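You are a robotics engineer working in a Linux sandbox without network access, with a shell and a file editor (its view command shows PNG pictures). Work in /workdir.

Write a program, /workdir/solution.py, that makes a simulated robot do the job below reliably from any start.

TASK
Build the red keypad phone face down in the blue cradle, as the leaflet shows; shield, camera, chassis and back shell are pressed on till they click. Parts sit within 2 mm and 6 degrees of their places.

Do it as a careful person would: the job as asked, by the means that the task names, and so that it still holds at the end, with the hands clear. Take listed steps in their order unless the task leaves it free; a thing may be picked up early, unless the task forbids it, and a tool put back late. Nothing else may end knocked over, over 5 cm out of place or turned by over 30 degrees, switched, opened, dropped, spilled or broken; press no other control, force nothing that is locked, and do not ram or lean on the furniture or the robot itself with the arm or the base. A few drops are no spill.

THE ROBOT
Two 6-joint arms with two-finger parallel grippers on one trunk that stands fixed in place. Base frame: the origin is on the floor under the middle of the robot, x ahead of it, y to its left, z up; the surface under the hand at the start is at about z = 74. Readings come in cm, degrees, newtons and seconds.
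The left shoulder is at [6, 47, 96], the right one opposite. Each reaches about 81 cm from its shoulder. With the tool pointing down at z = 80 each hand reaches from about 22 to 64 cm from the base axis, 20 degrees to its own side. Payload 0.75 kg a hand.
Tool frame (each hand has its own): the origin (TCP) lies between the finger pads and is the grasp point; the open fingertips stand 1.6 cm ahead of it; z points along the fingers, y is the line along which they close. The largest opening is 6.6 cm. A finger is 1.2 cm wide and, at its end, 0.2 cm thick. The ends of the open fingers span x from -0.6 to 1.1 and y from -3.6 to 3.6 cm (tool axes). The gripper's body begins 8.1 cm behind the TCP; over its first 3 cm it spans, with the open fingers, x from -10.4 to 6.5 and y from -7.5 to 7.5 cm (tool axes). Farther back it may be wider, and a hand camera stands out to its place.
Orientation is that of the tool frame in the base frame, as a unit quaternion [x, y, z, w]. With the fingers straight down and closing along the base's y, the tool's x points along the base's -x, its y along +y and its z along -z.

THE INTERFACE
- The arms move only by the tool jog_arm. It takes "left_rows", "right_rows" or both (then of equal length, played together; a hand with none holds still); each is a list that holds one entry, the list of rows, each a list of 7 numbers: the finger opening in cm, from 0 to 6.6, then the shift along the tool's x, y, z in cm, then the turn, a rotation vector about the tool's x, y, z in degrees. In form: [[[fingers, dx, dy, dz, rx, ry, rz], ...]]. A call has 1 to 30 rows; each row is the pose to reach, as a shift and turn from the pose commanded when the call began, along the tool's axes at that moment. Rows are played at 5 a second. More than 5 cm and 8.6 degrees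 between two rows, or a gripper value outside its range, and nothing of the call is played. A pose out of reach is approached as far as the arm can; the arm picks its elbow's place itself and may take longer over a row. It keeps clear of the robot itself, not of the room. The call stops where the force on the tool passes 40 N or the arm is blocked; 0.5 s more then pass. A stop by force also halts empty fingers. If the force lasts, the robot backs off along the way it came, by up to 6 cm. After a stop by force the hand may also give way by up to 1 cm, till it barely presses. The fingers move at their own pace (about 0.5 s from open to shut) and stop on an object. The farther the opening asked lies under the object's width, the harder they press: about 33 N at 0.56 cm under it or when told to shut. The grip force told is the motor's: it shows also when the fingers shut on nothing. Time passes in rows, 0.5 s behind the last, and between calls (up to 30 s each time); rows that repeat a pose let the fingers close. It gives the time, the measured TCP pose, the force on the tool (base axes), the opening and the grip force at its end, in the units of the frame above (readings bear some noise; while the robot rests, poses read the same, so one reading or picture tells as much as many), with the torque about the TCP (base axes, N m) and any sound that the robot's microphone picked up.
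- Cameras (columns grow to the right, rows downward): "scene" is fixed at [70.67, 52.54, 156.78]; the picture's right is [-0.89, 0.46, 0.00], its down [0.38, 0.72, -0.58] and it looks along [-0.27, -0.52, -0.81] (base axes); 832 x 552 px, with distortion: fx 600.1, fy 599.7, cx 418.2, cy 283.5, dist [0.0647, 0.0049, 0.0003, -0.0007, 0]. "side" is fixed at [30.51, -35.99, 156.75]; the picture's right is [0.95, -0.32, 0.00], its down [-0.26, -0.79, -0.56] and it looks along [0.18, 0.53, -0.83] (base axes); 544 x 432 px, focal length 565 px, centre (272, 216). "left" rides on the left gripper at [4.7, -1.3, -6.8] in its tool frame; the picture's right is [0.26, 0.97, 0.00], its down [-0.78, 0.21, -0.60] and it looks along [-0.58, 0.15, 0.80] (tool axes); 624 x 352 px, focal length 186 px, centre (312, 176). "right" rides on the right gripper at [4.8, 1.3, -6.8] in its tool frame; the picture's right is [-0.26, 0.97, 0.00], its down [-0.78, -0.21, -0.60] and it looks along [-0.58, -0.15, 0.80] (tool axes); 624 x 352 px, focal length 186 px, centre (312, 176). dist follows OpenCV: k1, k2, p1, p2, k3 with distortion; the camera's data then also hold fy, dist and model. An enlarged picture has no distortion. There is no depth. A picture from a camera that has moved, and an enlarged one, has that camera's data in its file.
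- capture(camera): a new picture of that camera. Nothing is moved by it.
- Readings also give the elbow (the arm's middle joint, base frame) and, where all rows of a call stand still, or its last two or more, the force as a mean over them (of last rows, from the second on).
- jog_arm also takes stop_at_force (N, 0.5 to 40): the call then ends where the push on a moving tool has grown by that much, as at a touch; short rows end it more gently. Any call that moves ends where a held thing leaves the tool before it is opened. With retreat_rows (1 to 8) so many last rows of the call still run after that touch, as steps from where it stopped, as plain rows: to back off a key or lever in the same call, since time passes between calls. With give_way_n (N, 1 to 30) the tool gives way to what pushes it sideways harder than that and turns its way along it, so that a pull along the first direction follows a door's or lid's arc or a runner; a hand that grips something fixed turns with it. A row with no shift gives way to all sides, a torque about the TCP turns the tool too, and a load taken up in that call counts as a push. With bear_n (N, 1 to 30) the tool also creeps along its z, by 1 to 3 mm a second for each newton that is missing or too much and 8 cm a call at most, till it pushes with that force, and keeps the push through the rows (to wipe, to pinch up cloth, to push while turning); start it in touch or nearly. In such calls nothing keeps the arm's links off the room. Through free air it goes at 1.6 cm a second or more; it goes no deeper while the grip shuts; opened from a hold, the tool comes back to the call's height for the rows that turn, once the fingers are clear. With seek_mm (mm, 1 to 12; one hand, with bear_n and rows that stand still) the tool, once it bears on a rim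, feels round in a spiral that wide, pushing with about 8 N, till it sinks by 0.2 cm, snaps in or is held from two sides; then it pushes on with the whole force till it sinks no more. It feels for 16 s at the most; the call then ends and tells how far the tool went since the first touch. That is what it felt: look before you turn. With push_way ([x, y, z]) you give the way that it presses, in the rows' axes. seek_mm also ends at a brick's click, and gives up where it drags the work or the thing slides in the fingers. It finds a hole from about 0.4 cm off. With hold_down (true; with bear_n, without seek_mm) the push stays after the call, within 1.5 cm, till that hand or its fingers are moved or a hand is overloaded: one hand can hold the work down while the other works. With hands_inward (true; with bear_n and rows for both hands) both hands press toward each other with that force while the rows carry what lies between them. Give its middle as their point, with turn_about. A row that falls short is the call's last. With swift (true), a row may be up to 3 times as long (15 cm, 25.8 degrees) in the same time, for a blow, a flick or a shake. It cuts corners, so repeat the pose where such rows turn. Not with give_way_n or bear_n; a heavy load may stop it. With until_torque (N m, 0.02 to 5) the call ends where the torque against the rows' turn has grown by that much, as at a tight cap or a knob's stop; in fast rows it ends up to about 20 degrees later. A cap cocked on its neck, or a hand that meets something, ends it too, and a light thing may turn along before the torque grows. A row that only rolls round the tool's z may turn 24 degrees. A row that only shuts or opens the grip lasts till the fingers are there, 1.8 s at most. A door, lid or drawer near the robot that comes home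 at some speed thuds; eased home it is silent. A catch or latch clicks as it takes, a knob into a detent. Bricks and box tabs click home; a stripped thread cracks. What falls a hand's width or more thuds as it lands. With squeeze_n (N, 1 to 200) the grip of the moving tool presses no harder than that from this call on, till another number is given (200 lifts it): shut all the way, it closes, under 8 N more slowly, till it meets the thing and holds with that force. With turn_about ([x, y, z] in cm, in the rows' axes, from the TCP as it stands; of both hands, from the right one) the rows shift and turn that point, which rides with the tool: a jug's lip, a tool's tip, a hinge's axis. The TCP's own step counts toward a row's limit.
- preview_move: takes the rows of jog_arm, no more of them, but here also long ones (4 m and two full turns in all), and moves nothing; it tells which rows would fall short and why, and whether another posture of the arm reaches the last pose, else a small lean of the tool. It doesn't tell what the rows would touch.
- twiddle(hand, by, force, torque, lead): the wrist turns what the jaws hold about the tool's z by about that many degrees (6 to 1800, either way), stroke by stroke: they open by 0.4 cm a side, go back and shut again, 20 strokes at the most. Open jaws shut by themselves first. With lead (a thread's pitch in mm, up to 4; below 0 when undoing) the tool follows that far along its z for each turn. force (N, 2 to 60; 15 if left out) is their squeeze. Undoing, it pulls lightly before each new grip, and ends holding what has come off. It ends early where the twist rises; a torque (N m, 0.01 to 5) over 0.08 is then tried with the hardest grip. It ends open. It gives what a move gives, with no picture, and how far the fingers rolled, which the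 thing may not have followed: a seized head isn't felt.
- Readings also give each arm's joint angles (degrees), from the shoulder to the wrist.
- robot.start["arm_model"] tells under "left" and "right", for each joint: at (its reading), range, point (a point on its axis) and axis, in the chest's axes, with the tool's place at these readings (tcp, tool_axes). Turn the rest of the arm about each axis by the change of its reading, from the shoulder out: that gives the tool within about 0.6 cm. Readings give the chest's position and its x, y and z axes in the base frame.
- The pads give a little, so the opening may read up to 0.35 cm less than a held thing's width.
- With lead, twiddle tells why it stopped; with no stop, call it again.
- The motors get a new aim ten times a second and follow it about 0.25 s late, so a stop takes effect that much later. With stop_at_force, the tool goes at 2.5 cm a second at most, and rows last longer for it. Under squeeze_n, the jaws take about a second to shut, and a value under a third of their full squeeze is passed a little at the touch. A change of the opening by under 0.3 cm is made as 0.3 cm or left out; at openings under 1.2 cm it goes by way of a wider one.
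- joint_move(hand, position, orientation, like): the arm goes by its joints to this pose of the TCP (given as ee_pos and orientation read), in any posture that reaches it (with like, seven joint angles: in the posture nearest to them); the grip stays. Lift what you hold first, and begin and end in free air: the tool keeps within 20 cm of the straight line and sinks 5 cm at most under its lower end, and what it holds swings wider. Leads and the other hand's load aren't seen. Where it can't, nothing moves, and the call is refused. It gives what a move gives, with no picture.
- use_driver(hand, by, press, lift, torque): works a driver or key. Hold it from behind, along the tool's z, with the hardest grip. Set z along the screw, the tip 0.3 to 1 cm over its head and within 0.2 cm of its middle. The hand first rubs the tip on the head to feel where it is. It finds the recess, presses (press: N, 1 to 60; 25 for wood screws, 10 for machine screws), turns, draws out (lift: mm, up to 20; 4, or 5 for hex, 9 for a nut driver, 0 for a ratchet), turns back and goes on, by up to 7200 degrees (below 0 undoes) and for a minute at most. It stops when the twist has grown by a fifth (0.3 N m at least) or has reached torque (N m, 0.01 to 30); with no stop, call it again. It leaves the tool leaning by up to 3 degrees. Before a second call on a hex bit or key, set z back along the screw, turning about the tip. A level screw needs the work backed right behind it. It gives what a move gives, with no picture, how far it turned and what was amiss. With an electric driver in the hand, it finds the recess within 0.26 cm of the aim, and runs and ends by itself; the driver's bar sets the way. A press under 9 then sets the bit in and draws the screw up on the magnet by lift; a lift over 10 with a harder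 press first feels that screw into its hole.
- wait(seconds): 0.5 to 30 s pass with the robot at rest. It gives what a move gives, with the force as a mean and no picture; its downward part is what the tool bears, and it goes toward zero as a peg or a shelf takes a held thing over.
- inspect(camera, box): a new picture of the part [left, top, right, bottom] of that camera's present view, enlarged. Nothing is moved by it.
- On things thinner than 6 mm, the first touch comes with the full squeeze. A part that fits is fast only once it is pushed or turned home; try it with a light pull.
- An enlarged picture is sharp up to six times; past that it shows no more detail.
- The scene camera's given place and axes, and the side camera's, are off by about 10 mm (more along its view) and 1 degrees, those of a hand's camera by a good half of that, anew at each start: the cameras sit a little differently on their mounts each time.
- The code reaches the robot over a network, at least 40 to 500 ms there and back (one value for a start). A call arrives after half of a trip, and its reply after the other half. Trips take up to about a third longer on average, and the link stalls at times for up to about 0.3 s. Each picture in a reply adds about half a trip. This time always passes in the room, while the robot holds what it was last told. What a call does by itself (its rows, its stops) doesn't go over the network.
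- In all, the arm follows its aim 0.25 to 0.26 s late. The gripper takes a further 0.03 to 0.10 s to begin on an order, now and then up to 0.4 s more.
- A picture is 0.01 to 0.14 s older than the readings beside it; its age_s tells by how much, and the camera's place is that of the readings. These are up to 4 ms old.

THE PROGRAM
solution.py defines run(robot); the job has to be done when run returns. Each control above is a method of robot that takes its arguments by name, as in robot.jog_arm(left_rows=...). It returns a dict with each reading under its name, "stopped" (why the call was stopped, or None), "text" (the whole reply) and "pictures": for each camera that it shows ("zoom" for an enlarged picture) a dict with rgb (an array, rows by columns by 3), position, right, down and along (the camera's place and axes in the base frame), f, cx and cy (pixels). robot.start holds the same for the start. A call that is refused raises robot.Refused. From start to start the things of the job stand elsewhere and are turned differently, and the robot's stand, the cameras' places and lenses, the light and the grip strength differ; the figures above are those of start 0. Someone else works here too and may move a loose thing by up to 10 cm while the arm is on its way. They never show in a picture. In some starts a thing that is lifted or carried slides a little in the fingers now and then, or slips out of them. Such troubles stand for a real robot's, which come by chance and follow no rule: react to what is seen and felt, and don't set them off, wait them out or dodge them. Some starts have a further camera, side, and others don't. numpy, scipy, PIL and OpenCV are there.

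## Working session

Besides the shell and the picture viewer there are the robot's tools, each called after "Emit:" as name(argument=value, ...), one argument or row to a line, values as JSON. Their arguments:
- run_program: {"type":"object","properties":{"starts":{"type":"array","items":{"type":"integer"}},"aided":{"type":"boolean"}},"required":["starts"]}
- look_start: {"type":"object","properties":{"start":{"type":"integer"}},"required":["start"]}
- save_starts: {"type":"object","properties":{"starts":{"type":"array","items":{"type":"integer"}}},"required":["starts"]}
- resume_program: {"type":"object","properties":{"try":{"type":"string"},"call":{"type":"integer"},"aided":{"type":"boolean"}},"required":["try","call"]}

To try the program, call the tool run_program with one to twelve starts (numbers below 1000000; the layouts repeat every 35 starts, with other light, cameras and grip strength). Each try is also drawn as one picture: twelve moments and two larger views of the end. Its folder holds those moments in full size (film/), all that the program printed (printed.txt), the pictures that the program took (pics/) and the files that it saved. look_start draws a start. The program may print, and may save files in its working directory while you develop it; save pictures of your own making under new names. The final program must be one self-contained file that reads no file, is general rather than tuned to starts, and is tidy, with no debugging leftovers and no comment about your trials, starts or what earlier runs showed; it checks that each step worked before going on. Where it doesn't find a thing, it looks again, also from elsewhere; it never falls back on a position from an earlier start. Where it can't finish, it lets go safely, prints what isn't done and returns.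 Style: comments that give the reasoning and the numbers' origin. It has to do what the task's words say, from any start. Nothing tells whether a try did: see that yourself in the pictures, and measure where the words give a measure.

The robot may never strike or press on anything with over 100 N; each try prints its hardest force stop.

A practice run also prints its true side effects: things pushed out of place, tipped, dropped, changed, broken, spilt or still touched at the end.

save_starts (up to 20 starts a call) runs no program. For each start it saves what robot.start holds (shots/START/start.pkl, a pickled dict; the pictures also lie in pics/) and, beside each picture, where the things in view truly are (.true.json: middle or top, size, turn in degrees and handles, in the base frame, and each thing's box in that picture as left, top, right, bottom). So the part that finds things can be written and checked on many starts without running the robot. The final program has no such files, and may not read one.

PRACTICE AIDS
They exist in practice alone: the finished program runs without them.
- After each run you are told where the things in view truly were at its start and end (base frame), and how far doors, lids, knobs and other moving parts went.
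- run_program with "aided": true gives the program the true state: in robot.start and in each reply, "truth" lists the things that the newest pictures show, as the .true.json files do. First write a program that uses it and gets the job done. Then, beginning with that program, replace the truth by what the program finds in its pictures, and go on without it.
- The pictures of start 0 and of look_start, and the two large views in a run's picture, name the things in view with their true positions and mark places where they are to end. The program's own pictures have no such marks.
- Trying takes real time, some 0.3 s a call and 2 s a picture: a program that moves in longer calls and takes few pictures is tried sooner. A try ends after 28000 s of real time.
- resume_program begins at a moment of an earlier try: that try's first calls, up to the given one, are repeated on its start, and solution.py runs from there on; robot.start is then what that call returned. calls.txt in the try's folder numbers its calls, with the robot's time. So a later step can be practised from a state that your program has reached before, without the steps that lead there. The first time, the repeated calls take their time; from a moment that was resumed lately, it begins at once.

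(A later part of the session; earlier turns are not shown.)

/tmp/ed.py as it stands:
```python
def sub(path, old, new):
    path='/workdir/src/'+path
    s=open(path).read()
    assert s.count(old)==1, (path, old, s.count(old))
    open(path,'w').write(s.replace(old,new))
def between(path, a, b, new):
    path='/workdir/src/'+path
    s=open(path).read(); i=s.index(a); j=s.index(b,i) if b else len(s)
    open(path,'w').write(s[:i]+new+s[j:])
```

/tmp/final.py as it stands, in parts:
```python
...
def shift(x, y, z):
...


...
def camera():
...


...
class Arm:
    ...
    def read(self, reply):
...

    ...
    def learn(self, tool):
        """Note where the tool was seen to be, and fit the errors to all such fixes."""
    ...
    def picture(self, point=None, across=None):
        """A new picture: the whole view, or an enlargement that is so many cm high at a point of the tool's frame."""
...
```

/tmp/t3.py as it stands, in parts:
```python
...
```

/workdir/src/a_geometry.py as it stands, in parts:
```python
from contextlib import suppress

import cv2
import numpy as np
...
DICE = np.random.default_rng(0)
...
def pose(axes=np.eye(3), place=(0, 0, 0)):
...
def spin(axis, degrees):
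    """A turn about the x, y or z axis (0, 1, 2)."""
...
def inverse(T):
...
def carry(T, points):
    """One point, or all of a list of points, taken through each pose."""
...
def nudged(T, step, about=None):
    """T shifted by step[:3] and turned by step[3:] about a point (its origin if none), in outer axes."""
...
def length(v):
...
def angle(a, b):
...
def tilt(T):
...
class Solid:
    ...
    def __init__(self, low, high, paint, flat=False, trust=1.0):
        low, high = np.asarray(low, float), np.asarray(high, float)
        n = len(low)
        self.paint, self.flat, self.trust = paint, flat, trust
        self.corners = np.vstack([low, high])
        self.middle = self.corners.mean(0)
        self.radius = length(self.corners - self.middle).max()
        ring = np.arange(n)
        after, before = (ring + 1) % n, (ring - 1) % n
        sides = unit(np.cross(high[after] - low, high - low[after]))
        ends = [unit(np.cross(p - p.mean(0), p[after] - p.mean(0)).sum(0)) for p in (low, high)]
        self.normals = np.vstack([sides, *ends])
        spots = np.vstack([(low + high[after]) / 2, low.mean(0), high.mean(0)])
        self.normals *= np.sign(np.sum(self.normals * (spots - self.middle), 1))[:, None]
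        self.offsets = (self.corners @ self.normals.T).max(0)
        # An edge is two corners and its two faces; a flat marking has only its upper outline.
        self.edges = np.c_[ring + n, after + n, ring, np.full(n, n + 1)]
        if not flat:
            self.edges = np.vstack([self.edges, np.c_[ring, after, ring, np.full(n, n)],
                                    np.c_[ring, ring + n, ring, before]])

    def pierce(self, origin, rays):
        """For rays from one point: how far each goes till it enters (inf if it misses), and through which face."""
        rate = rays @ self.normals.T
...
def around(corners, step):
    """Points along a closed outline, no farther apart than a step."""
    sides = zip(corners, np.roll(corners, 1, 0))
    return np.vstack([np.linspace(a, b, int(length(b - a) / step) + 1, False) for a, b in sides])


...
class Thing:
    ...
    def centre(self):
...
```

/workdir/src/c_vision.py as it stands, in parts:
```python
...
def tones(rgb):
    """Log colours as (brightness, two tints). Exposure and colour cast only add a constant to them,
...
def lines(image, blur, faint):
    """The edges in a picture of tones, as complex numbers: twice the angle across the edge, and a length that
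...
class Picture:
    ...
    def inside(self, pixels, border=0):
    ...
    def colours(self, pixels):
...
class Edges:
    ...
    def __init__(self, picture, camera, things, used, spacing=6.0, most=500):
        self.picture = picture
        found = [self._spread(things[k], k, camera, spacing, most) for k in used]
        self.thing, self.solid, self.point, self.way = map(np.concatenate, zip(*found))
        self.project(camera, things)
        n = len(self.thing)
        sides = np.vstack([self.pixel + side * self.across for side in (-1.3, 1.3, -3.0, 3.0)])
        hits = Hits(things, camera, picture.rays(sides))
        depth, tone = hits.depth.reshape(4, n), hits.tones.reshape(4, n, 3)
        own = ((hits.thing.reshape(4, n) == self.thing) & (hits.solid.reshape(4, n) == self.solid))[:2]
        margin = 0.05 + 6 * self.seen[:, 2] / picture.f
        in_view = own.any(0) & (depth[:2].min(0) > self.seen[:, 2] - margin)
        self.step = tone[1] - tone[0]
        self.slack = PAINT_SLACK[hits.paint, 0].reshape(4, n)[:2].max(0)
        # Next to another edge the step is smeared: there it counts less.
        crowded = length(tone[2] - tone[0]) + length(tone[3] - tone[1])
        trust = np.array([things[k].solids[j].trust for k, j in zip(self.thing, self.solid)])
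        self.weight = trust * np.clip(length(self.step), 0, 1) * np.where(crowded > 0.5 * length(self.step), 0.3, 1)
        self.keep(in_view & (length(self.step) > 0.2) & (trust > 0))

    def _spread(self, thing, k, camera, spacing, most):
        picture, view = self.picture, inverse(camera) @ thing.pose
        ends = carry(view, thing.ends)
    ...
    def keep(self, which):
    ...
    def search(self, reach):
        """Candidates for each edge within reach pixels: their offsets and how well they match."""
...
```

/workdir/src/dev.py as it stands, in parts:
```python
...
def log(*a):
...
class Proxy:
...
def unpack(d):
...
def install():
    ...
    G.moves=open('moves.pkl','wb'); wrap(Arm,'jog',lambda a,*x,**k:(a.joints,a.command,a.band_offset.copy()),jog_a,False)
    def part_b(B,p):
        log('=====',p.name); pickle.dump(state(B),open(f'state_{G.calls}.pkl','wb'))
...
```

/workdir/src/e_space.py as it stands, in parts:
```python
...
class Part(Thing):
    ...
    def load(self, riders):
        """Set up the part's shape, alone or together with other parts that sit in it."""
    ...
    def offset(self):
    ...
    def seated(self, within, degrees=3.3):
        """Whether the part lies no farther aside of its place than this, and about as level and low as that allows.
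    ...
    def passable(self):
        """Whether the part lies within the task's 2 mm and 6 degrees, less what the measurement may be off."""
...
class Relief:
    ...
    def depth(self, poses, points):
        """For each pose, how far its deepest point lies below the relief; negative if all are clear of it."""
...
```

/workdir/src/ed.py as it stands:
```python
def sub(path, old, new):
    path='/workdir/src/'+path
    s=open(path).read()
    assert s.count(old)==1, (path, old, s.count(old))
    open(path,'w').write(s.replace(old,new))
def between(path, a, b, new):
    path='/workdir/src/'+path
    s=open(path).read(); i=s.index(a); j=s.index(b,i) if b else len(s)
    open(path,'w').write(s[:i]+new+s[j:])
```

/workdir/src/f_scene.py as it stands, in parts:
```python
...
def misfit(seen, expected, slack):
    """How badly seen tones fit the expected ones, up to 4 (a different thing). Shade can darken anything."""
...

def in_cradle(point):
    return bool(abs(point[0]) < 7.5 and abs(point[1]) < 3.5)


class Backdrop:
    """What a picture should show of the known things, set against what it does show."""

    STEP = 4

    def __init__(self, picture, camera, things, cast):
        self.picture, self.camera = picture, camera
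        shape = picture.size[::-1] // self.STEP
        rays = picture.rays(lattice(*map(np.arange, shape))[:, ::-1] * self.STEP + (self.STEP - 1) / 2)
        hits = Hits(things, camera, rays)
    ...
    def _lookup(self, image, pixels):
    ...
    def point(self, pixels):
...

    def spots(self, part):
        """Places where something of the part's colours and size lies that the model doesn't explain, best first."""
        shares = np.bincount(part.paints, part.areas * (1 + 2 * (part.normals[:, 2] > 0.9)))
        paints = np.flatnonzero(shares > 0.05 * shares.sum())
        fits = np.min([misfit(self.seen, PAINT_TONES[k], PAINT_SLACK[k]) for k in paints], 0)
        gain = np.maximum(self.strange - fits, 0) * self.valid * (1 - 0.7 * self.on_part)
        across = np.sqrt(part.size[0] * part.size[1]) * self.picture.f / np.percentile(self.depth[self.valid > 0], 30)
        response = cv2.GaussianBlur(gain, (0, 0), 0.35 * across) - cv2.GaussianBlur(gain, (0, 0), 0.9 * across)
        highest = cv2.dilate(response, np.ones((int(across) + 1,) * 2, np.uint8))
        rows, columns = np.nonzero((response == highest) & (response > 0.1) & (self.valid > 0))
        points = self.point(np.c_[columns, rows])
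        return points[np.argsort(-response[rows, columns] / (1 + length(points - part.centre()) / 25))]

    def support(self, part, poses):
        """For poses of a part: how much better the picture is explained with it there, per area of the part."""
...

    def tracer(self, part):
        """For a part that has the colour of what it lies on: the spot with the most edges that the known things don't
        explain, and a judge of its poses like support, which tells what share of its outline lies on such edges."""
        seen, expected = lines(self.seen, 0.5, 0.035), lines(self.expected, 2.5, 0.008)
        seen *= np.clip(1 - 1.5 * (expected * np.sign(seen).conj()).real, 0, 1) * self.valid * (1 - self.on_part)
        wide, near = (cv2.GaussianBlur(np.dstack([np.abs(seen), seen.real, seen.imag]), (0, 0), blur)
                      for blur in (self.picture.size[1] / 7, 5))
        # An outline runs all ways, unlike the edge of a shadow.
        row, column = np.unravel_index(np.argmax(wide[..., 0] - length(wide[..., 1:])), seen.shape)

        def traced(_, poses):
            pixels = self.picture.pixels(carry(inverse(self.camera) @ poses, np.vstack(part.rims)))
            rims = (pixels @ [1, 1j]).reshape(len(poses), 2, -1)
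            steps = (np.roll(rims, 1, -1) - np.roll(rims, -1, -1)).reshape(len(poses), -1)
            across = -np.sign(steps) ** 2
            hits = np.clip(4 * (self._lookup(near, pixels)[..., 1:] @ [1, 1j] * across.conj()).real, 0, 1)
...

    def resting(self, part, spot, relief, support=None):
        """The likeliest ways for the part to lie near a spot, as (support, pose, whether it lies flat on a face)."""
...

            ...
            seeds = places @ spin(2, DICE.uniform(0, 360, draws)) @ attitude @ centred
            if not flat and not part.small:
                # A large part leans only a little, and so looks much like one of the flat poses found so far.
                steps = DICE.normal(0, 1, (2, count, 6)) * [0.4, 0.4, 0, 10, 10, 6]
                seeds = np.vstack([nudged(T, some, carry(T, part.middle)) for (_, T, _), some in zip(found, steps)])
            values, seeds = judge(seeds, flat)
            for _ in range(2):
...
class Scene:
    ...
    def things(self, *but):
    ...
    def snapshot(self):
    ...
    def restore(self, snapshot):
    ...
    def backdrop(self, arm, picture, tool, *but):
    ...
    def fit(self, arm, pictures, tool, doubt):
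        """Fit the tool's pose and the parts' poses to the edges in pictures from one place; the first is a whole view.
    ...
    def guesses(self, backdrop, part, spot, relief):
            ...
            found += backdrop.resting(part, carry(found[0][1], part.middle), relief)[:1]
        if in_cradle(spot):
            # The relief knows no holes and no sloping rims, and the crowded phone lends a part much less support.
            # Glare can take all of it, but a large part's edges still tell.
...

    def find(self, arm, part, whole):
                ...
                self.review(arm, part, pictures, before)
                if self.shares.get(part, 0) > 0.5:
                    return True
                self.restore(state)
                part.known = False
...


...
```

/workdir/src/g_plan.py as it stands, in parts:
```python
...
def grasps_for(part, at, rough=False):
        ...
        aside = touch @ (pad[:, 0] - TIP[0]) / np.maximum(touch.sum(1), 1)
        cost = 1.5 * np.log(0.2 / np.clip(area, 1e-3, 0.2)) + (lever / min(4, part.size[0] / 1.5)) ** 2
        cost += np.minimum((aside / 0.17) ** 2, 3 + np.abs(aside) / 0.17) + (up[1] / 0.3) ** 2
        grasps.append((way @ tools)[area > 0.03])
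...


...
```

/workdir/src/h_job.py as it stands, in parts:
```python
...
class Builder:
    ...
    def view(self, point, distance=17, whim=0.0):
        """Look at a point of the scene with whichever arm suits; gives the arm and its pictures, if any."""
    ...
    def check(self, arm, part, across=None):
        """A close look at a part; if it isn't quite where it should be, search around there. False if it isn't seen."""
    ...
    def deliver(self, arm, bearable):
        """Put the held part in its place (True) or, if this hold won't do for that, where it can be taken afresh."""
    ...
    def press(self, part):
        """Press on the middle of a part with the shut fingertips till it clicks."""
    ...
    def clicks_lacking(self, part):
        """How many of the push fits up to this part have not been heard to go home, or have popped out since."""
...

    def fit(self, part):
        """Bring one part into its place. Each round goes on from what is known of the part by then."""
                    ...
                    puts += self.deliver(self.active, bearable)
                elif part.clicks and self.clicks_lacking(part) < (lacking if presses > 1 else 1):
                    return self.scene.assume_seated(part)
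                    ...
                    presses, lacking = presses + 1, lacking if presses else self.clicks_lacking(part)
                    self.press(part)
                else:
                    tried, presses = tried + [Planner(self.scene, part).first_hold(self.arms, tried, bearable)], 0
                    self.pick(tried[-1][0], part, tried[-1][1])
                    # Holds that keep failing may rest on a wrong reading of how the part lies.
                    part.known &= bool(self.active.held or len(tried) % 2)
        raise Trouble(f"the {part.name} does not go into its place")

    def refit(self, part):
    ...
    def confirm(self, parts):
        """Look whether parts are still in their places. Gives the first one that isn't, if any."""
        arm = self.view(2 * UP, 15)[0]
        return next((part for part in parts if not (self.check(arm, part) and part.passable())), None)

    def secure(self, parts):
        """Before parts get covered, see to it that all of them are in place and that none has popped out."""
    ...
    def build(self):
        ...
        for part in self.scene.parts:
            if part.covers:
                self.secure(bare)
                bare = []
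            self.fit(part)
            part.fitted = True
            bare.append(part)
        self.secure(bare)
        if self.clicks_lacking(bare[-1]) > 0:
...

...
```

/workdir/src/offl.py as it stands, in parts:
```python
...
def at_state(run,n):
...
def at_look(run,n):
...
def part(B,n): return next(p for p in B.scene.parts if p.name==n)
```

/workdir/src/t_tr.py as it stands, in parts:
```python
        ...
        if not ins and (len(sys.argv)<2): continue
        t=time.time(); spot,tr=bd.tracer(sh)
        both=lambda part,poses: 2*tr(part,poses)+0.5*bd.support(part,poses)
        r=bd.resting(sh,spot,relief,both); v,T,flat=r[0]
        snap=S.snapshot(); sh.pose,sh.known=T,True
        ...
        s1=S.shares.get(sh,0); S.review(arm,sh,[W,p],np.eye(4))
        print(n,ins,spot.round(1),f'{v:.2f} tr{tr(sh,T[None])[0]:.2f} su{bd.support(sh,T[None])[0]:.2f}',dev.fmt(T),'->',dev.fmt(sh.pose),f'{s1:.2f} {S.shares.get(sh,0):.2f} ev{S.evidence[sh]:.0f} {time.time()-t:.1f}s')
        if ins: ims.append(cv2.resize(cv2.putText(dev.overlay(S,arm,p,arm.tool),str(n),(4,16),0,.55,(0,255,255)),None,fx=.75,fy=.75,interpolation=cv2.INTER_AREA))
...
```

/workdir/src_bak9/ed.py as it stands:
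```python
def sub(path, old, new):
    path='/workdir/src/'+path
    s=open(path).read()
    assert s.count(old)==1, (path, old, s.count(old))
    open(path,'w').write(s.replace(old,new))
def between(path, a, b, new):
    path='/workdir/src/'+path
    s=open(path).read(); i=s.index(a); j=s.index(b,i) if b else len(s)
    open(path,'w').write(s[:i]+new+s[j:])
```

View /workdir/v/a.png

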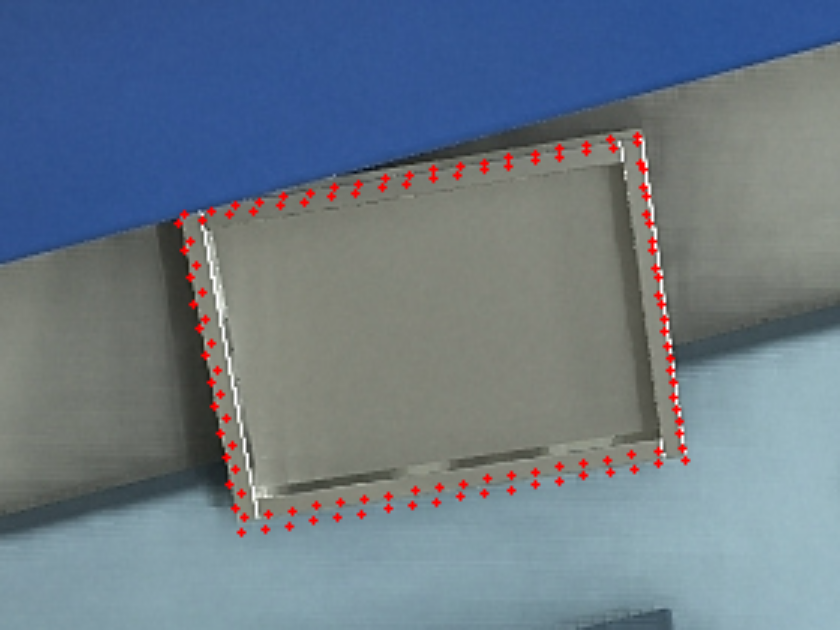

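```bash
cd /workdir && ./py - <<'EOF'
from ed import *
sub('a_geometry.py','sides = zip(corners, np.roll(corners, 1, 0))','sides = zip(corners, np.roll(corners, -1, 0))')
sub('f_scene.py','for blur in (self.picture.size[1] / 7, 5))','for blur in (self.picture.size[1] / 5, 5))')
EOF
./py /tmp/t3.py | head -2; ./py src/t_tr.py
```

```text
[[1.1  5.85 0.42]] [0.93] [0.4]
[0.76 0.76]
712 True [1.5 6.4 0. ] 1.74 tr0.76 su0.72 (1.09 5.87 0.24 h85.7 t14.1) -> (1.11 5.75 0.58 h-79.3 t165.2) 0.42 0.79 ev17 1.1s
713 True [1.2 6.4 0.1] 1.76 tr0.77 su0.74 (1.11 5.86 0.30 h85.5 t16.8) -> (1.09 5.74 0.62 h-81.6 t164.6) 0.42 0.80 ev18 1.1s
717 True [1.4 6.1 0. ] 0.92 tr0.35 su0.61 (1.65 5.18 1.30 h3.8 t90.0) -> (1.76 5.20 1.30 h2.9 t90.1) 0.29 0.29 ev-16 1.0s
719 True [0.2 7.3 0.4] 0.35 tr0.37 su-0.46 (0.70 6.28 0.41 h-3.7 t16.3) -> (0.80 6.19 0.82 h-0.2 t162.1) 0.23 0.40 ev-1 1.1s
723 True [-1.4  5.4 -0. ] 0.40 tr0.21 su-0.02 (-1.54 5.34 0.00 h88.1 t0.0) -> (-1.48 5.33 0.36 h67.7 t180.0) 0.46 0.82 ev10 1.1s
724 True [-1.2  5.4  0. ] 0.39 tr0.22 su-0.08 (-1.49 5.37 0.00 h-90.6 t0.0) -> (-1.47 5.33 0.36 h40.0 t180.0) 0.49 0.81 ev11 1.1s
729 True [1.8 5.9 0. ] 0.61 tr0.79 su0.57 (1.16 5.76 0.76 h0.0 t180.0) -> (1.19 5.69 0.76 h25.6 t180.0) 0.63 0.61 ev12 1.2s
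735 True [ 2.1  5.2 -0. ] 0.78 tr0.43 su0.34 (1.33 5.57 0.36 h180.0 t180.0) -> (1.24 5.67 0.36 h-82.9 t180.0) 0.00 0.00 ev4 1.0s
750 True [-1.1  6.5  0.4] 0.19 tr0.08 su0.09 (-0.88 6.75 0.40 h-128.3 t0.0) -> (-0.94 6.73 0.40 h52.3 t0.0) 0.20 0.20 ev-32 1.1s
756 True [-0.3  7.2  0.4] 0.13 tr0.09 su-0.11 (-0.84 6.47 0.40 h-120.3 t0.0) -> (-0.92 6.60 0.76 h-141.3 t180.0) 0.14 0.18 ev-25 1.1s
792 True [2.  6.4 0.3] 1.07 tr0.36 su0.96 (1.17 5.60 0.90 h-95.9 t90.0) -> (1.31 5.57 0.90 h83.4 t89.9) 0.37 0.36 ev-8 1.0s
804 True [1.9 6.4 0.3] 0.81 tr0.24 su0.93 (1.43 5.57 0.90 h-94.9 t90.0) -> (1.51 5.54 0.89 h83.8 t90.1) 0.37 0.37 ev-6 1.0s
818 True [2.3 4.8 0. ] 0.73 tr0.53 su-0.19 (1.02 5.53 0.36 h0.0 t180.0) -> (1.09 5.67 0.36 h-74.3 t179.9) 0.63 0.65 ev15 1.0s
822 True [ 0.1  5.3 -0. ] 1.27 tr0.56 su0.51 (0.20 5.58 1.50 h72.4 t84.2) -> (0.01 5.41 1.61 h-69.0 t99.9) 0.38 0.54 ev22 1.0s
825 True [2.6 6.4 0.1] 0.75 tr0.19 su1.03 (1.36 5.92 0.41 h110.7 t23.7) -> (1.31 5.68 0.64 h-64.2 t153.9) 0.28 0.39 ev-1 1.0s
830 True [2.1 5.5 0. ] 0.86 tr0.44 su0.48 (1.35 5.57 0.36 h0.0 t180.0) -> (1.36 5.64 0.36 h-58.7 t180.0) 0.65 0.65 ev4 0.9s
834 True [2.2 6.4 0.2] 1.44 tr0.37 su1.64 (1.44 5.22 0.90 h85.3 t90.0) -> (1.49 5.22 0.90 h83.3 t90.1) 0.50 0.50 ev11 0.9s
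868 True [-0.6  4.9  0. ] 0.63 tr0.18 su0.73 (0.67 5.38 1.30 h-169.9 t90.0) -> (0.72 5.38 1.30 h8.8 t90.4) 0.21 0.23 ev-26 0.9s
871 True [ 2.2  5.2 -0. ] 0.44 tr0.16 su0.48 (1.87 5.42 1.02 h59.9 t23.1) -> (1.75 5.62 1.32 h-0.0 t146.2) 0.26 0.36 ev-6 1.0s
```

```bash
cd /workdir && ./py - <<'EOF'
from ed import *
between('f_scene.py','    def tracer(self, part):','    def resting(self','''    @cached_property
    def stray_lines(self):
        """The edges on the bench that the known things don't explain, smeared so that a search can home in on them."""
        seen, expected = lines(self.seen, 0.5, 0.035), lines(self.expected, 2.5, 0.008)
        seen *= np.clip(1 - 1.5 * (expected * seen.conj()).real / (np.abs(seen) + 1e-6), 0, 1)
        return 6 * cv2.GaussianBlur(np.dstack([seen.real, seen.imag]) * (self.valid > self.on_part)[..., None], (0, 0), 8)

    def traced(self, part, poses):
        """For poses of a part: the share of its outline that lies on stray lines. Lines that all run one way,
        as along a shadow, count for nothing."""
        pixels = self.picture.pixels(carry(inverse(self.camera) @ poses, np.vstack(part.rims)))
        rims = (pixels @ [1, 1j]).reshape(len(poses), 2, -1)
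        steps = (np.roll(rims, 1, -1) - rims).reshape(len(poses), -1)
        across = -np.exp(2j * np.angle(steps))
        hits = np.clip((self._lookup(self.stray_lines, pixels) @ [1, 1j] / across).real, 0, 1) * np.abs(steps)
        return (hits.sum(1) - np.abs(np.sum(hits * across, 1))) / np.abs(steps).sum(1)

    def outlined(self, part, relief):
        """Like resting, for a part that has the colour of what it lies on and shows mainly by its outline."""
        spots = self.point(DICE.integers(self.picture.size, size=(8000, 2)))
        poses = pose(place=spots) @ spin(2, DICE.uniform(0, 360, len(spots)))
        return self.resting(part, spots[self.traced(part, poses).argmax()], relief,
                            lambda *lying: 3 * self.traced(*lying) + 0.5 * self.support(*lying) - 0.6)

''')
sub('f_scene.py','''            if not flat and not part.small:
                # A large part leans only a little, and so looks much like one of the flat poses found so far.
                steps = DICE.normal(0, 1, (2, count, 6)) * [0.4, 0.4, 0, 10, 10, 6]
                seeds = np.vstack([nudged(T, some, carry(T, part.middle)) for (_, T, _), some in zip(found, steps)])
''','''            if not flat:
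                # A part that leans a little looks much like one of the flat poses found so far; a large one always does.
                steps = DICE.normal(0, 1, (2, count, 6)) * [min(reach, 0.4), min(reach, 0.4), 0, 10, 10, 6]
                near = [nudged(T, some, carry(T, part.middle)) for (_, T, _), some in zip(found, steps)]
                seeds = np.vstack(near + [seeds] * bool(part.small))
''')
sub('a_geometry.py','from contextlib import suppress\n','from contextlib import suppress\nfrom functools import cached_property\n')
sub('c_vision.py','''        trust = np.array([things[k].solids[j].trust for k, j in zip(self.thing, self.solid)])
        self.weight = trust * np.clip(length(self.step), 0, 1) * np.where(crowded > 0.5 * length(self.step), 0.3, 1)
        self.keep(in_view & (length(self.step) > 0.2) & (trust > 0))
''','''        trust = np.array([things[k].solids[j].trust for k, j in zip(self.thing, self.solid)])
        # Steel is about as grey as the table, but what it mirrors nearly always sets it off.
        strength = np.maximum(length(self.step), 0.35 * (self.slack > 0.65) * np.not_equal(*owner[:2]))
        self.weight = trust * np.clip(strength, 0, 1) * np.where(crowded > 0.5 * strength, 0.3, 1)
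        self.keep(in_view & (strength > 0.2) & (trust > 0))
''')
sub('c_vision.py','''        depth, tone = hits.depth.reshape(4, n), hits.tones.reshape(4, n, 3)
        own = ((hits.thing.reshape(4, n) == self.thing) & (hits.solid.reshape(4, n) == self.solid))[:2]
''','''        depth, tone, owner = hits.depth.reshape(4, n), hits.tones.reshape(4, n, 3), hits.thing.reshape(4, n)
        own = ((owner == self.thing) & (hits.solid.reshape(4, n) == self.solid))[:2]
''')
s=open('/workdir/src/t_tr.py').read()
s=s.replace("spot,tr=bd.tracer(sh)\n        both=lambda part,poses: 2*tr(part,poses)+0.5*bd.support(part,poses)\n        r=bd.resting(sh,spot,relief,both)","tr=bd.traced; r=bd.outlined(sh,relief)").replace("spot.round(1),","").replace("dev.fmt(sh.pose),","sh.centre(),f't{tilt(sh.pose):.0f}',")
open('/workdir/src/t_tr.py','w').write(s)
EOF
./py src/t_tr.py
```

```text
712 True 1.83 tr0.73 su0.77 (1.13 5.86 0.32 h84.7 t19.1) -> [1.08 5.74 0.52] t159 0.50 0.79 ev29 1.1s
713 True 1.92 tr0.77 su0.73 (1.12 5.89 0.26 h-96.6 t16.4) -> [1.09 5.78 0.44] t167 0.48 0.63 ev22 1.1s
717 True 1.84 tr0.75 su0.68 (1.08 5.84 0.33 h-97.9 t18.9) -> [1.11 5.75 0.51] t164 0.54 0.81 ev31 1.1s
719 True 1.88 tr0.76 su0.69 (1.07 5.87 0.28 h82.1 t16.9) -> [1.13 5.76 0.48] t167 0.51 0.66 ev34 1.0s
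723 True 0.14 tr0.25 su-0.02 (-1.50 5.33 0.00 h90.5 t0.0) -> [-1.5   5.33  0.18] t180 0.42 0.58 ev8 1.1s
724 True 0.14 tr0.26 su-0.08 (-1.49 5.37 0.00 h89.3 t0.0) -> [-1.51  5.34  0.18] t180 0.43 0.58 ev8 1.0s
729 True 1.55 tr0.76 su0.04 (1.15 5.76 0.26 h-96.2 t11.7) -> [1.09 5.76 0.42] t166 0.55 0.77 ev35 1.1s
735 True 1.52 tr0.75 su0.07 (1.20 5.80 0.26 h84.2 t11.2) -> [1.1  5.7  0.44] t167 0.54 0.68 ev28 1.0s
750 True -0.06 tr0.21 su-0.16 (-1.49 5.36 0.00 h-89.9 t0.0) -> [-1.53  5.28  0.18] t180 0.48 0.69 ev12 1.0s
756 True 1.51 tr0.48 su1.62 (1.11 5.86 0.29 h85.1 t15.9) -> [1.09 5.8  0.44] t170 0.45 0.79 ev33 1.0s
792 True 1.35 tr0.54 su0.95 (1.11 5.88 0.24 h-95.8 t13.7) -> [1.09 5.77 0.46] t167 0.50 0.82 ev31 1.0s
804 True 1.34 tr0.53 su0.96 (1.14 5.86 0.28 h-97.0 t17.6) -> [1.09 5.77 0.44] t167 0.44 0.69 ev30 1.0s
818 True 0.94 tr0.55 su-0.21 (1.01 5.33 0.00 h-92.4 t0.0) -> [1.08 5.67 0.17] t180 0.43 0.62 ev21 1.0s
822 True 1.56 tr0.63 su0.82 (1.07 5.90 0.28 h-96.1 t13.6) -> [1.09 5.77 0.45] t165 0.46 0.64 ev37 1.0s
825 True 1.75 tr0.53 su1.76 (1.15 5.80 0.31 h-92.0 t14.1) -> [1.14 5.76 0.41] t24 0.53 0.55 ev15 1.1s
830 True 1.50 tr0.75 su0.01 (1.07 5.69 0.23 h-96.3 t12.7) -> [1.07 5.76 0.37] t165 0.54 0.76 ev44 0.9s
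834 True 1.53 tr0.47 su1.72 (1.07 5.77 0.35 h-99.2 t19.4) -> [1.06 5.76 0.44] t158 0.52 0.71 ev26 1.1s
868 True 2.10 tr0.78 su1.03 (1.06 5.81 0.30 h82.9 t13.7) -> [1.07 5.72 0.53] t163 0.46 0.79 ev37 0.9s
871 True 1.10 tr0.52 su0.58 (1.09 5.81 0.29 h82.2 t10.5) -> [1.09 5.76 0.48] t166 0.54 0.86 ev47 1.0s
```

```bash
cd /workdir && ./py - <<'EOF'
from ed import *
between('f_scene.py','    @cached_property\n','    def traced(self','''    @cached_property
    def stray_lines(self):
        """The edges on the bench that the known things don't explain, smeared so that a search can home in on them.
        There are two layers: lines, and how far they run all ways, unlike those along a shadow."""
        seen, expected = lines(self.seen, 0.5, 0.035), lines(self.expected, 2.5, 0.008)
        seen *= np.clip(1 - 1.5 * (expected * seen.conj()).real / (np.abs(seen) + 1e-6), 0, 1)
        seen *= self.valid > self.on_part
        smear = 6 * cv2.GaussianBlur(np.dstack([seen.real, seen.imag, np.abs(seen)]), (0, 0), 8)
        return smear[..., :2].copy(), smear[..., 2] - length(smear[..., :2])

''')
sub('f_scene.py','self._lookup(self.stray_lines, pixels)','self._lookup(self.stray_lines[0], pixels)')
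sub('f_scene.py','''        fits = np.min([misfit(self.seen, PAINT_TONES[k], PAINT_SLACK[k]) for k in paints], 0)
        gain = np.maximum(self.strange - fits, 0) * self.valid * (1 - 0.7 * self.on_part)
''','''        fits, blends = (np.min([misfit(image, PAINT_TONES[k], PAINT_SLACK[k]) for k in paints], 0)
                        for image in (self.seen, self.expected))
        gain = np.maximum(self.strange - fits, 0) * self.valid * (1 - 0.7 * self.on_part)
        gain += GW * (blends < 1) * self.stray_lines[1]
''')
sub('f_scene.py','class Backdrop:','GW=1.0\nclass Backdrop:')
EOF
cat > src/t_sp.py <<'EOF'
from offl import *
import f_scene
B=at_state('047_start2808',84); S=B.scene; sh=part(B,'shield'); sh.known=False; sh.pose=shift(0,2,3)
D=pickle.load(open('/workdir/data/shield_set.pkl','rb')); rows=[]
for d in D:
    arm=next(a for a in B.arms if a.hand==d['hand']); arm.gap=6.59; arm.joints=d['joints']; arm.learn(d['tool'])
    W=dev.unpack(d['pics'][0]); bd=S.backdrop(arm,W,d['tool'])
    px=W.pixels(carry(inverse(bd.camera),[1.1,5.8,.4]))
    if not W.inside(px,10) or not bd.valid[int(px[1]),int(px[0])]: continue
    r=[]
    for f_scene.GW in (0,1,2,4):
        sp=bd.spots(sh); k=np.flatnonzero(length((sp-[1.1,5.8,.4])[:,:2])<2.2); r.append(int(k[0]) if len(k) else -1)
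    print(d['n'],r,round(float(length(bd.camera[:3,3]-[1.1,5.8,.4]))))
EOF
./py src/t_sp.py
```

```text
711 [0, 0, 0, 0] 18
716 [1, 0, 0, 0] 15
728 [4, 0, 0, 0] 17
733 [0, 0, 0, 0] 18
741 [3, 0, 0, 0] 18
755 [0, 0, 0, 0] 19
790 [0, 0, 0, 1] 18
802 [0, 0, 0, 0] 18
816 [1, 0, 0, 0] 19
820 [0, 0, 0, 0] 20
824 [0, 0, 0, 0] 21
827 [2, 0, 0, 0] 15
833 [0, 0, 0, 1] 20
836 [3, 0, 0, 0] 15
864 [-1, -1, -1, -1] 41
867 [0, 0, 0, 0] 16
870 [0, 0, 0, 0] 16
```

```bash
cd /workdir && ./py - <<'EOF'
from ed import *
sub('f_scene.py','GW=1.0\n','')
between('f_scene.py','    def spots(self, part):','        across = np.sqrt(','''    def clashes(self, part):
        """For each pixel: how badly what is seen there, and what is expected there, fit the part's main colours."""
        shares = np.bincount(part.paints, part.areas * (1 + 2 * (part.normals[:, 2] > 0.9)))
        paints = np.flatnonzero(shares > 0.05 * shares.sum())
        return [np.min([misfit(image, PAINT_TONES[k], PAINT_SLACK[k]) for k in paints], 0)
                for image in (self.seen, self.expected)]

    def spots(self, part):
        """Places where something of the part's colours and size lies that the model doesn't explain, best first."""
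        seen, behind = self.clashes(part)
        gain = np.maximum(self.strange - seen, 0) * self.valid * (1 - 0.7 * self.on_part)
        gain += (behind < 1) * self.stray_lines[1]
''')
between('f_scene.py','    def outlined(self','    def resting(self','''    def outlined(self, part, relief):
        """Like resting, for a part that has the colour of what it lies on and shows mainly by its outline."""
        pixels = np.argwhere((np.max(self.clashes(part), 0) < 1) & (self.valid > self.on_part))[:, ::-1]
        if len(pixels) < 0.02 * self.valid.size:
            return []
        spots = self.point(DICE.choice(pixels, 8000))
        poses = pose(place=spots) @ spin(2, DICE.uniform(0, 360, len(spots)))
        # Weighted so that, as with support, a right pose scores 1 to 2 and a wrong one less.
        return self.resting(part, spots[self.traced(part, poses).argmax()], relief,
                            lambda *lying: 3 * self.traced(*lying) + 0.5 * self.support(*lying) - 0.6)

''')
sub('f_scene.py','''        if in_cradle(spot):
            # The relief''','''        if found[0][0] < 2 and not part.covers:
            found = [entry for entry in backdrop.outlined(part, relief)[:1] if entry[0] > 1] or found
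        if in_cradle(spot):
            # The relief''')
s=open('/workdir/src/t_tr.py').read()
s=s.replace("; v,T,flat=r[0]","\n        if not r: print(n,ins,'none'); continue\n        v,T,flat=r[0]\n        if v<0.6: print(n,ins,round(v,2)); continue")
open('/workdir/src/t_tr.py','w').write(s)
EOF
./py src/t_tr.py all | awk 'NF==3{printf "%s ",$3; next}{print}' | cut -c1-400
```

```text
712 True 1.83 tr0.73 su0.76 (1.13 5.87 0.29 h-94.5 t18.6) -> [1.08 5.74 0.51] t159 0.51 0.79 ev29 1.0s
713 True 1.92 tr0.77 su0.73 (1.12 5.89 0.27 h83.3 t17.6) -> [1.09 5.78 0.44] t166 0.43 0.64 ev23 0.9s
-0.48 717 True 1.85 tr0.75 su0.68 (1.08 5.85 0.32 h82.2 t18.9) -> [1.11 5.75 0.5 ] t164 0.53 0.81 ev31 1.0s
-0.39 719 True 1.89 tr0.76 su0.72 (1.07 5.85 0.30 h82.0 t16.2) -> [1.13 5.75 0.49] t167 0.51 0.66 ev34 0.9s
-0.69 0.14 0.14 -0.73 -0.51 729 True 1.58 tr0.76 su0.13 (1.08 5.85 0.27 h84.4 t10.9) -> [1.09 5.76 0.41] t166 0.57 0.82 ev38 1.0s
0.34 -0.46 735 True 1.48 tr0.75 su-0.06 (1.23 5.68 0.28 h82.0 t12.8) -> [1.16 5.71 0.49] t166 0.55 0.77 ev31 1.0s
none -0.51 none -0.24 -0.78 none -0.06 none -0.71 -0.76 756 True 1.50 tr0.48 su1.61 (1.08 5.85 0.32 h83.0 t18.7) -> [1.09 5.77 0.46] t167 0.42 0.68 ev32 1.0s
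-0.61 none -0.32 none -0.57 none -0.48 -0.54 none none -0.04 none -0.48 792 True 1.33 tr0.54 su0.93 (1.12 5.86 0.25 h84.0 t14.3) -> [1.09 5.77 0.46] t167 0.49 0.82 ev31 0.9s
none none -0.3 none none -0.47 804 True 1.34 tr0.54 su0.94 (1.13 5.87 0.28 h-97.4 t16.4) -> [1.08 5.77 0.43] t167 0.45 0.69 ev31 1.0s
-0.44 none none -0.55 -0.97 0.15 -0.42 818 True 0.94 tr0.55 su-0.21 (1.01 5.33 0.00 h87.6 t0.0) -> [1.08 5.67 0.17] t180 0.45 0.61 ev21 1.0s
0.29 822 True 1.56 tr0.63 su0.83 (1.04 5.90 0.29 h-95.8 t14.9) -> [1.01 5.78 0.45] t166 0.47 0.66 ev39 0.9s
825 True 1.74 tr0.53 su1.76 (1.09 5.82 0.30 h85.4 t14.5) -> [1.09 5.77 0.46] t167 0.56 0.81 ev28 1.0s
none -0.31 830 True 1.50 tr0.75 su0.01 (1.07 5.70 0.23 h-97.0 t12.2) -> [1.07 5.76 0.37] t165 0.54 0.76 ev44 0.9s
834 True 1.54 tr0.47 su1.69 (1.12 5.82 0.30 h84.5 t15.3) -> [1.12 5.81 0.45] t169 0.45 0.70 ev29 1.0s
-0.45 -0.14 0.13 none -0.34 none -0.64 none -0.14 -0.7 868 True 2.11 tr0.78 su1.04 (1.06 5.81 0.30 h82.9 t13.3) -> [1.09 5.75 0.48] t168 0.50 0.81 ev48 1.0s
871 True 1.09 tr0.52 su0.57 (1.11 5.81 0.27 h-98.3 t9.9) -> [1.1  5.76 0.46] t166 0.53 0.85 ev44 1.0s
-0.76 
```

```bash
cd /workdir && sed -i 's/if entry\[0\] > 1\] or found/if entry[0] > 0.8] or found/' src/f_scene.py && cat > src/t_ev.py <<'EOF'
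from offl import *
import re
rows=[]
for d in sorted(glob.glob('/workdir/runs/04[1347]_*')):
    run=d.split('/')[-1]
    if not os.path.exists(d+'/log.txt'): continue
    last=None; L=open(d+'/log.txt',errors='ignore').read().split('\n'); job=False
    for i,l in enumerate(L):
        m=re.search(r'fit#(\d+)',l)
        if m: last=int(m[1])
        job|='=====' in l or '047' in run
        m=re.search(r' find (\w+) True \(([-\d.]+) ([-\d.]+) ([-\d.]+)',l)
        if not m or not job: continue
        c=in_cradle([float(m[2]),float(m[3])])
        if not c and DICE.random()>0.15: continue
        B,arm,pics,dd=at_look(run,last); S=B.scene; p=part(B,m[1]); arm.cast=np.zeros(3)
        snap=S.snapshot(); p.known=False
        S.fit(arm,pics,dd['tool'],dd['doubt']); e0=sum(S.evidence.values()); S.restore(snap); p.known=True
        S.fit(arm,pics,dd['tool'],dd['doubt']); e1=sum(S.evidence.values())
        nxt=next((x.split('] ',1)[1].strip()[:28] for x in L[i+1:] if re.search('picked|=====|hunt|refitted|PRESS',x)),'')
        print(run,last,m[1],'in' if c else 'out',f'share {S.shares.get(p,0):.2f} own {S.evidence[p]:.0f} net {e1-e0:.0f} seated {p.seated(.3,5)} | {nxt}',flush=True)
EOF
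time ./py src/t_ev.py 2>&1 | sort -k10 -n | head -70
```

```text
044_start143 200 housing in share 0.43 own 8 net 9 seated True | refitted housing [-0.03  0.0
047_start2808 54 shield in share 0.50 own 18 net 9 seated False | 
041_start47 224 camera in share 0.52 own 18 net 19 seated False | PRESS camera
047_start2808 61 shield in share 0.54 own 22 net 21 seated False | 
041_start103 343 camera in share 0.53 own 20 net 23 seated False | PRESS camera
041_start103 349 camera in share 0.61 own 29 net 30 seated True | PRESS camera
041_start92 222 camera in share 0.55 own 25 net 30 seated True | picked False True gap 1.5
041_start47 230 camera in share 0.63 own 34 net 34 seated True | PRESS camera
044_start140 229 camera in share 0.66 own 30 net 35 seated True | PRESS camera
041_start61 284 camera in share 0.64 own 31 net 36 seated True | PRESS camera
044_start119 284 lamp out share 0.74 own 36 net 36 seated False | picked True True gap 1.08 vs
041_start108 269 camera in share 0.69 own 34 net 38 seated True | PRESS camera
044_start135 218 camera in share 0.62 own 31 net 38 seated True | PRESS camera
041_start92 228 camera in share 0.59 own 31 net 39 seated False | picked False True gap 1.5
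041_start90 330 buzzer in share 0.67 own 51 net 56 seated False | picked False True gap 0.0
041_start108 343 lamp out share 0.82 own 56 net 57 seated False | picked True True gap 1.07 vs
041_start47 209 camera out share 0.73 own 66 net 66 seated False | picked True True gap 1.12 vs
041_start61 162 microphone in share 0.74 own 64 net 66 seated True | picked True True gap 1.12 vs
044_start110 279 loudspeaker in share 0.64 own 70 net 73 seated True | refitted loudspeaker [0.04 0
044_start143 240 camera out share 0.72 own 74 net 74 seated False | picked False True gap 2.27
041_start44 299 loudspeaker in share 0.64 own 71 net 75 seated True | refitted loudspeaker [0.03 0
041_start90 423 loudspeaker in share 0.66 own 72 net 75 seated True | refitted loudspeaker [ 0.01 
041_start52 362 loudspeaker in share 0.67 own 76 net 76 seated True | refitted loudspeaker [ 0.01 
041_start90 367 buzzer in share 0.76 own 73 net 78 seated True | ===== chassis
044_start116 200 camera out share 0.77 own 79 net 79 seated False | picked True True gap 1.14 vs
044_start125 291 loudspeaker in share 0.69 own 77 net 79 seated True | refitted loudspeaker [-0.01 
041_start108 354 lamp in share 0.85 own 78 net 81 seated True | ===== battery
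044_start143 181 microphone in share 0.78 own 75 net 81 seated False | picked True True gap 1.12 vs
041_start92 353 loudspeaker in share 0.69 own 80 net 82 seated True | refitted loudspeaker [-0.01 
041_start61 137 microphone out share 0.80 own 83 net 83 seated False | picked True True gap 0.63 vs
044_start142 177 camera out share 0.79 own 75 net 83 seated False | picked True True gap 1.12 vs
044_start143 162 earpiece in share 0.62 own 69 net 83 seated True | ===== microphone
041_start90 211 earpiece in share 0.62 own 69 net 84 seated True | picked False True gap 6.6
044_start124 216 camera out share 0.77 own 86 net 85 seated False | picked True True gap 1.11 vs
041_start47 160 earpiece in share 0.67 own 79 net 89 seated True | ===== microphone
044_start143 119 display out share 0.74 own 87 net 91 seated False | picked True True gap 3.92 vs
041_start97 211 buzzer in share 0.75 own 88 net 93 seated True | ===== chassis
044_start115 124 microphone out share 0.83 own 94 net 94 seated False | picked True True gap 1.14 vs
044_start110 129 microphone out share 0.83 own 96 net 96 seated False | picked True True gap 1.12 vs
041_start108 154 housing in share 0.73 own 104 net 106 seated False | picked False True gap 6.53
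041_start90 153 housing in share 0.73 own 108 net 107 seated False | picked False True gap 5.76
041_start103 198 earpiece out share 0.79 own 118 net 119 seated False | picked True True gap 1.74 vs
041_start103 212 earpiece in share 0.71 own 109 net 119 seated True | ===== microphone
041_start47 147 earpiece out share 0.80 own 120 net 120 seated False | picked True True gap 1.71 vs
041_start100 255 loudspeaker out share 0.77 own 130 net 130 seated False | picked True True gap 1.88 vs
047_start2808 37 loudspeaker out share 0.81 own 131 net 131 seated False | hunt lamp
041_start44 182 shield in share 0.78 own 103 net 132 seated False | picked True True gap 2.56 vs
041_start108 196 earpiece out share 0.80 own 137 net 137 seated False | picked True True gap 0.8 vs 
044_start119 208 shield in share 0.80 own 112 net 143 seated False | picked True True gap 2.54 vs
041_start48 211 display in share 0.80 own 143 net 153 seated True | picked True True gap 3.93 vs
044_start140 129 display in share 0.77 own 136 net 153 seated True | ===== keypad
044_start116 121 display in share 0.76 own 146 net 167 seated True | ===== keypad
041_start90 344 board in share 0.59 own 68 net 203 seated False | picked False True gap 6.58
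041_start90 348 board in share 0.61 own 93 net 214 seated False | picked False True gap 6.58
041_start92 274 board in share 0.64 own 132 net 243 seated True | refitted board [ 0.02 -0.01 
044_start140 139 keypad in share 0.84 own 253 net 320 seated True | ===== earpiece
041_start61 230 board in share 0.74 own 150 net 325 seated True | picked False True gap 3.8
real	0m16.588s
user	0m16.474s
sys	0m0.092s
```

```bash
cd /workdir && ./py - <<'EOF'
from ed import *
sub('f_scene.py','''                if self.shares.get(part, 0) > 0.5:
                    return True
''','''                # Glare beside the phone's edges can pass for half of a small part, so a stray one must show better.
                if self.shares.get(part, 0) > (0.57 if part.small and length(part.offset()[:2]) > 0.6 else 0.5):
                    return True
''')
sub('f_scene.py','''def in_cradle(point):
    return bool(abs(point[0]) < 7.5 and abs(point[1]) < 3.5)
''','''def in_cradle(points):
    """Whether a point, or any of several, is over the phone's bed."""
    return bool(np.any((np.abs(points[..., 0]) < 7.5) & (np.abs(points[..., 1]) < 3.5)))
''')
sub('g_plan.py','''        cost = 1.5 * np.log(0.2 / np.clip(area, 1e-3, 0.2)) + (lever / min(4, part.size[0] / 1.5)) ** 2
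        cost += np.minimum(''','''        # A long part that is held by its end droops, and drags its far end over what it is set on.
        cost = (lever / min(4, part.size[0] / 1.5)) ** 2 + (lever / 3.8) ** 6
        cost += 1.5 * np.log(0.2 / np.clip(area, 1e-3, 0.2))
        cost += np.minimum(''')
between('h_job.py','    def fit(self, part):','                elif part.clicks and self.clicks_lacking(part) <','''    def fit(self, part, under=()):
        """Bring one part into its place. Each round goes on from what is known of the part by then.
        under lists the parts that it will hide. A cover that lands badly may shift them, so it is never set on again
        directly: it is laid aside, and they are looked at once more."""
        tried, puts, presses, lacking, secured = [], 0, 0, 1, not under
        for _ in range(70):
            # The more holds have failed, the more awkward a direct way to the place may be.
            bearable, holding = (9 + 3 * len(tried)) * secured, self.active and self.active.held
            with suppress(Stopped):
                if holding:
                    puts += self.deliver(self.active, bearable)
''')
sub('h_job.py','''                    self.press(part)
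                else:
''','''                    self.press(part)
                elif not (secured or in_cradle(carry(part.pose, part.feet))):
                    self.secure(under)
                    secured = True
                else:
''')
sub('h_job.py','''                    part.known &= bool(self.active.held or len(tried) % 2)
''','''                    part.known &= bool(self.active.held or len(tried) % 2)
            secured &= not (under and holding and part.grip is None)
''')
sub('h_job.py','''        """Look whether parts are still in their places. Gives the first one that isn't, if any."""
        arm = self.view(2 * UP, 15)[0]
        return next((part for part in parts if not (self.check(arm, part) and part.passable())), None)
''','''        """Look whether parts are still in their places. Gives the first one that isn't, or that a finger hides."""
        arm = self.view(2 * UP, 15)[0]
        for part in parts:
            if not (self.check(arm, part) and part in self.scene.shares and part.passable()):
                return part
        return None
''')
sub('h_job.py','''            if part.covers:
                self.secure(bare)
                bare = []
            self.fit(part)
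            part.fitted = True
            bare.append(part)
''','''            self.fit(part, bare if part.covers else ())
            part.fitted = True
            bare = [part] if part.covers else [*bare, part]
''')
sub('dev.py',"def part_b(B,p):","def part_b(B,p,*x):")
EOF
sed -n '/def fit(self, part, under/,/def refit/p' src/h_job.py; for r in runs/04[14]_start*; do grep -a -h -E "PICK (housing|chassis)" $r/log.txt | sed -E 's/.*PICK (.)[a-z]+ \([^)]*\) (.)[a-z]+ lean([0-9]+) camlow[A-Za-z]+ room([-0-9.]+) tip \[ *([-0-9.]+) .*/\1\2:\5/' | tr '\n' ' '; done
```

```text
    def fit(self, part, under=()):
        """Bring one part into its place. Each round goes on from what is known of the part by then.
        under lists the parts that it will hide. A cover that lands badly may shift them, so it is never set on again
        directly: it is laid aside, and they are looked at once more."""
        tried, puts, presses, lacking, secured = [], 0, 0, 1, not under
        for _ in range(70):
            # The more holds have failed, the more awkward a direct way to the place may be.
            bearable, holding = (9 + 3 * len(tried)) * secured, self.active and self.active.held
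            with suppress(Stopped):
                if holding:
                    puts += self.deliver(self.active, bearable)
                elif part.clicks and self.clicks_lacking(part) < (lacking if presses > 1 else 1):
                    return self.scene.assume_seated(part)
                elif not part.welcome():
                    self.refit(part.host)
                    part.known &= not in_cradle(part.centre())
                elif not part.known:
                    self.hunt(part)
                elif not part.clicks and (part.passable() if part.fitted or puts > 2 else part.seated(0.11)):
                    return
                elif part.clicks and part.seated(0.3, 3.3 if puts < 4 else 5) and presses < 2:
                    presses, lacking = presses + 1, lacking if presses else self.clicks_lacking(part)
                    self.press(part)
                elif not (secured or in_cradle(carry(part.pose, part.feet))):
                    self.secure(under)
                    secured = True
                else:
                    tried, presses = tried + [Planner(self.scene, part).first_hold(self.arms, tried, bearable)], 0
                    self.pick(tried[-1][0], part, tried[-1][1])
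                    # Holds that keep failing may rest on a wrong reading of how the part lies.
                    part.known &= bool(self.active.held or len(tried) % 2)
            secured &= not (under and holding and part.grip is None)
        raise Trouble(f"the {part.name} does not go into its place")

    def refit(self, part):
hl:-2.69 cl:-3.63 hl:-2.15 hl:-0.54 cl:-0.61 hl:-2.66 hr:-2.15 hr:-2.91 cl:-3.63 hl:-0.69 cl:0.1 hl:-2.15 cl:0.16 hl:-2.86 cl:-1.36 hl:-2.92 cl:-0.61 hl:-1.46 cl:0.1 hl:-1.46 cl:0.1 hl:-2.69 hr:-2.15 hr:-2.91 cl:-3.63 hl:-2.92 cl:-0.61 hl:0.04 cl:0.07 hl:-0.65 cl:0.1 hl:0.04 cl:0.1 hl:0.04 cl:0.1 hl:-1.42 cl:0.1 hl:-0.69 cl:0.07 hl:-2.69 hl:-5.07 hl:-2.69 cl:-3.63 hl:0.08 cl:0.1 hl:-2.66 cl:-3.63 hl:0.04 cl:0.1 hl:0.04 cl:0.1 hl:-2.66 cl:-3.63 hl:0.04 cl:0.1 
```

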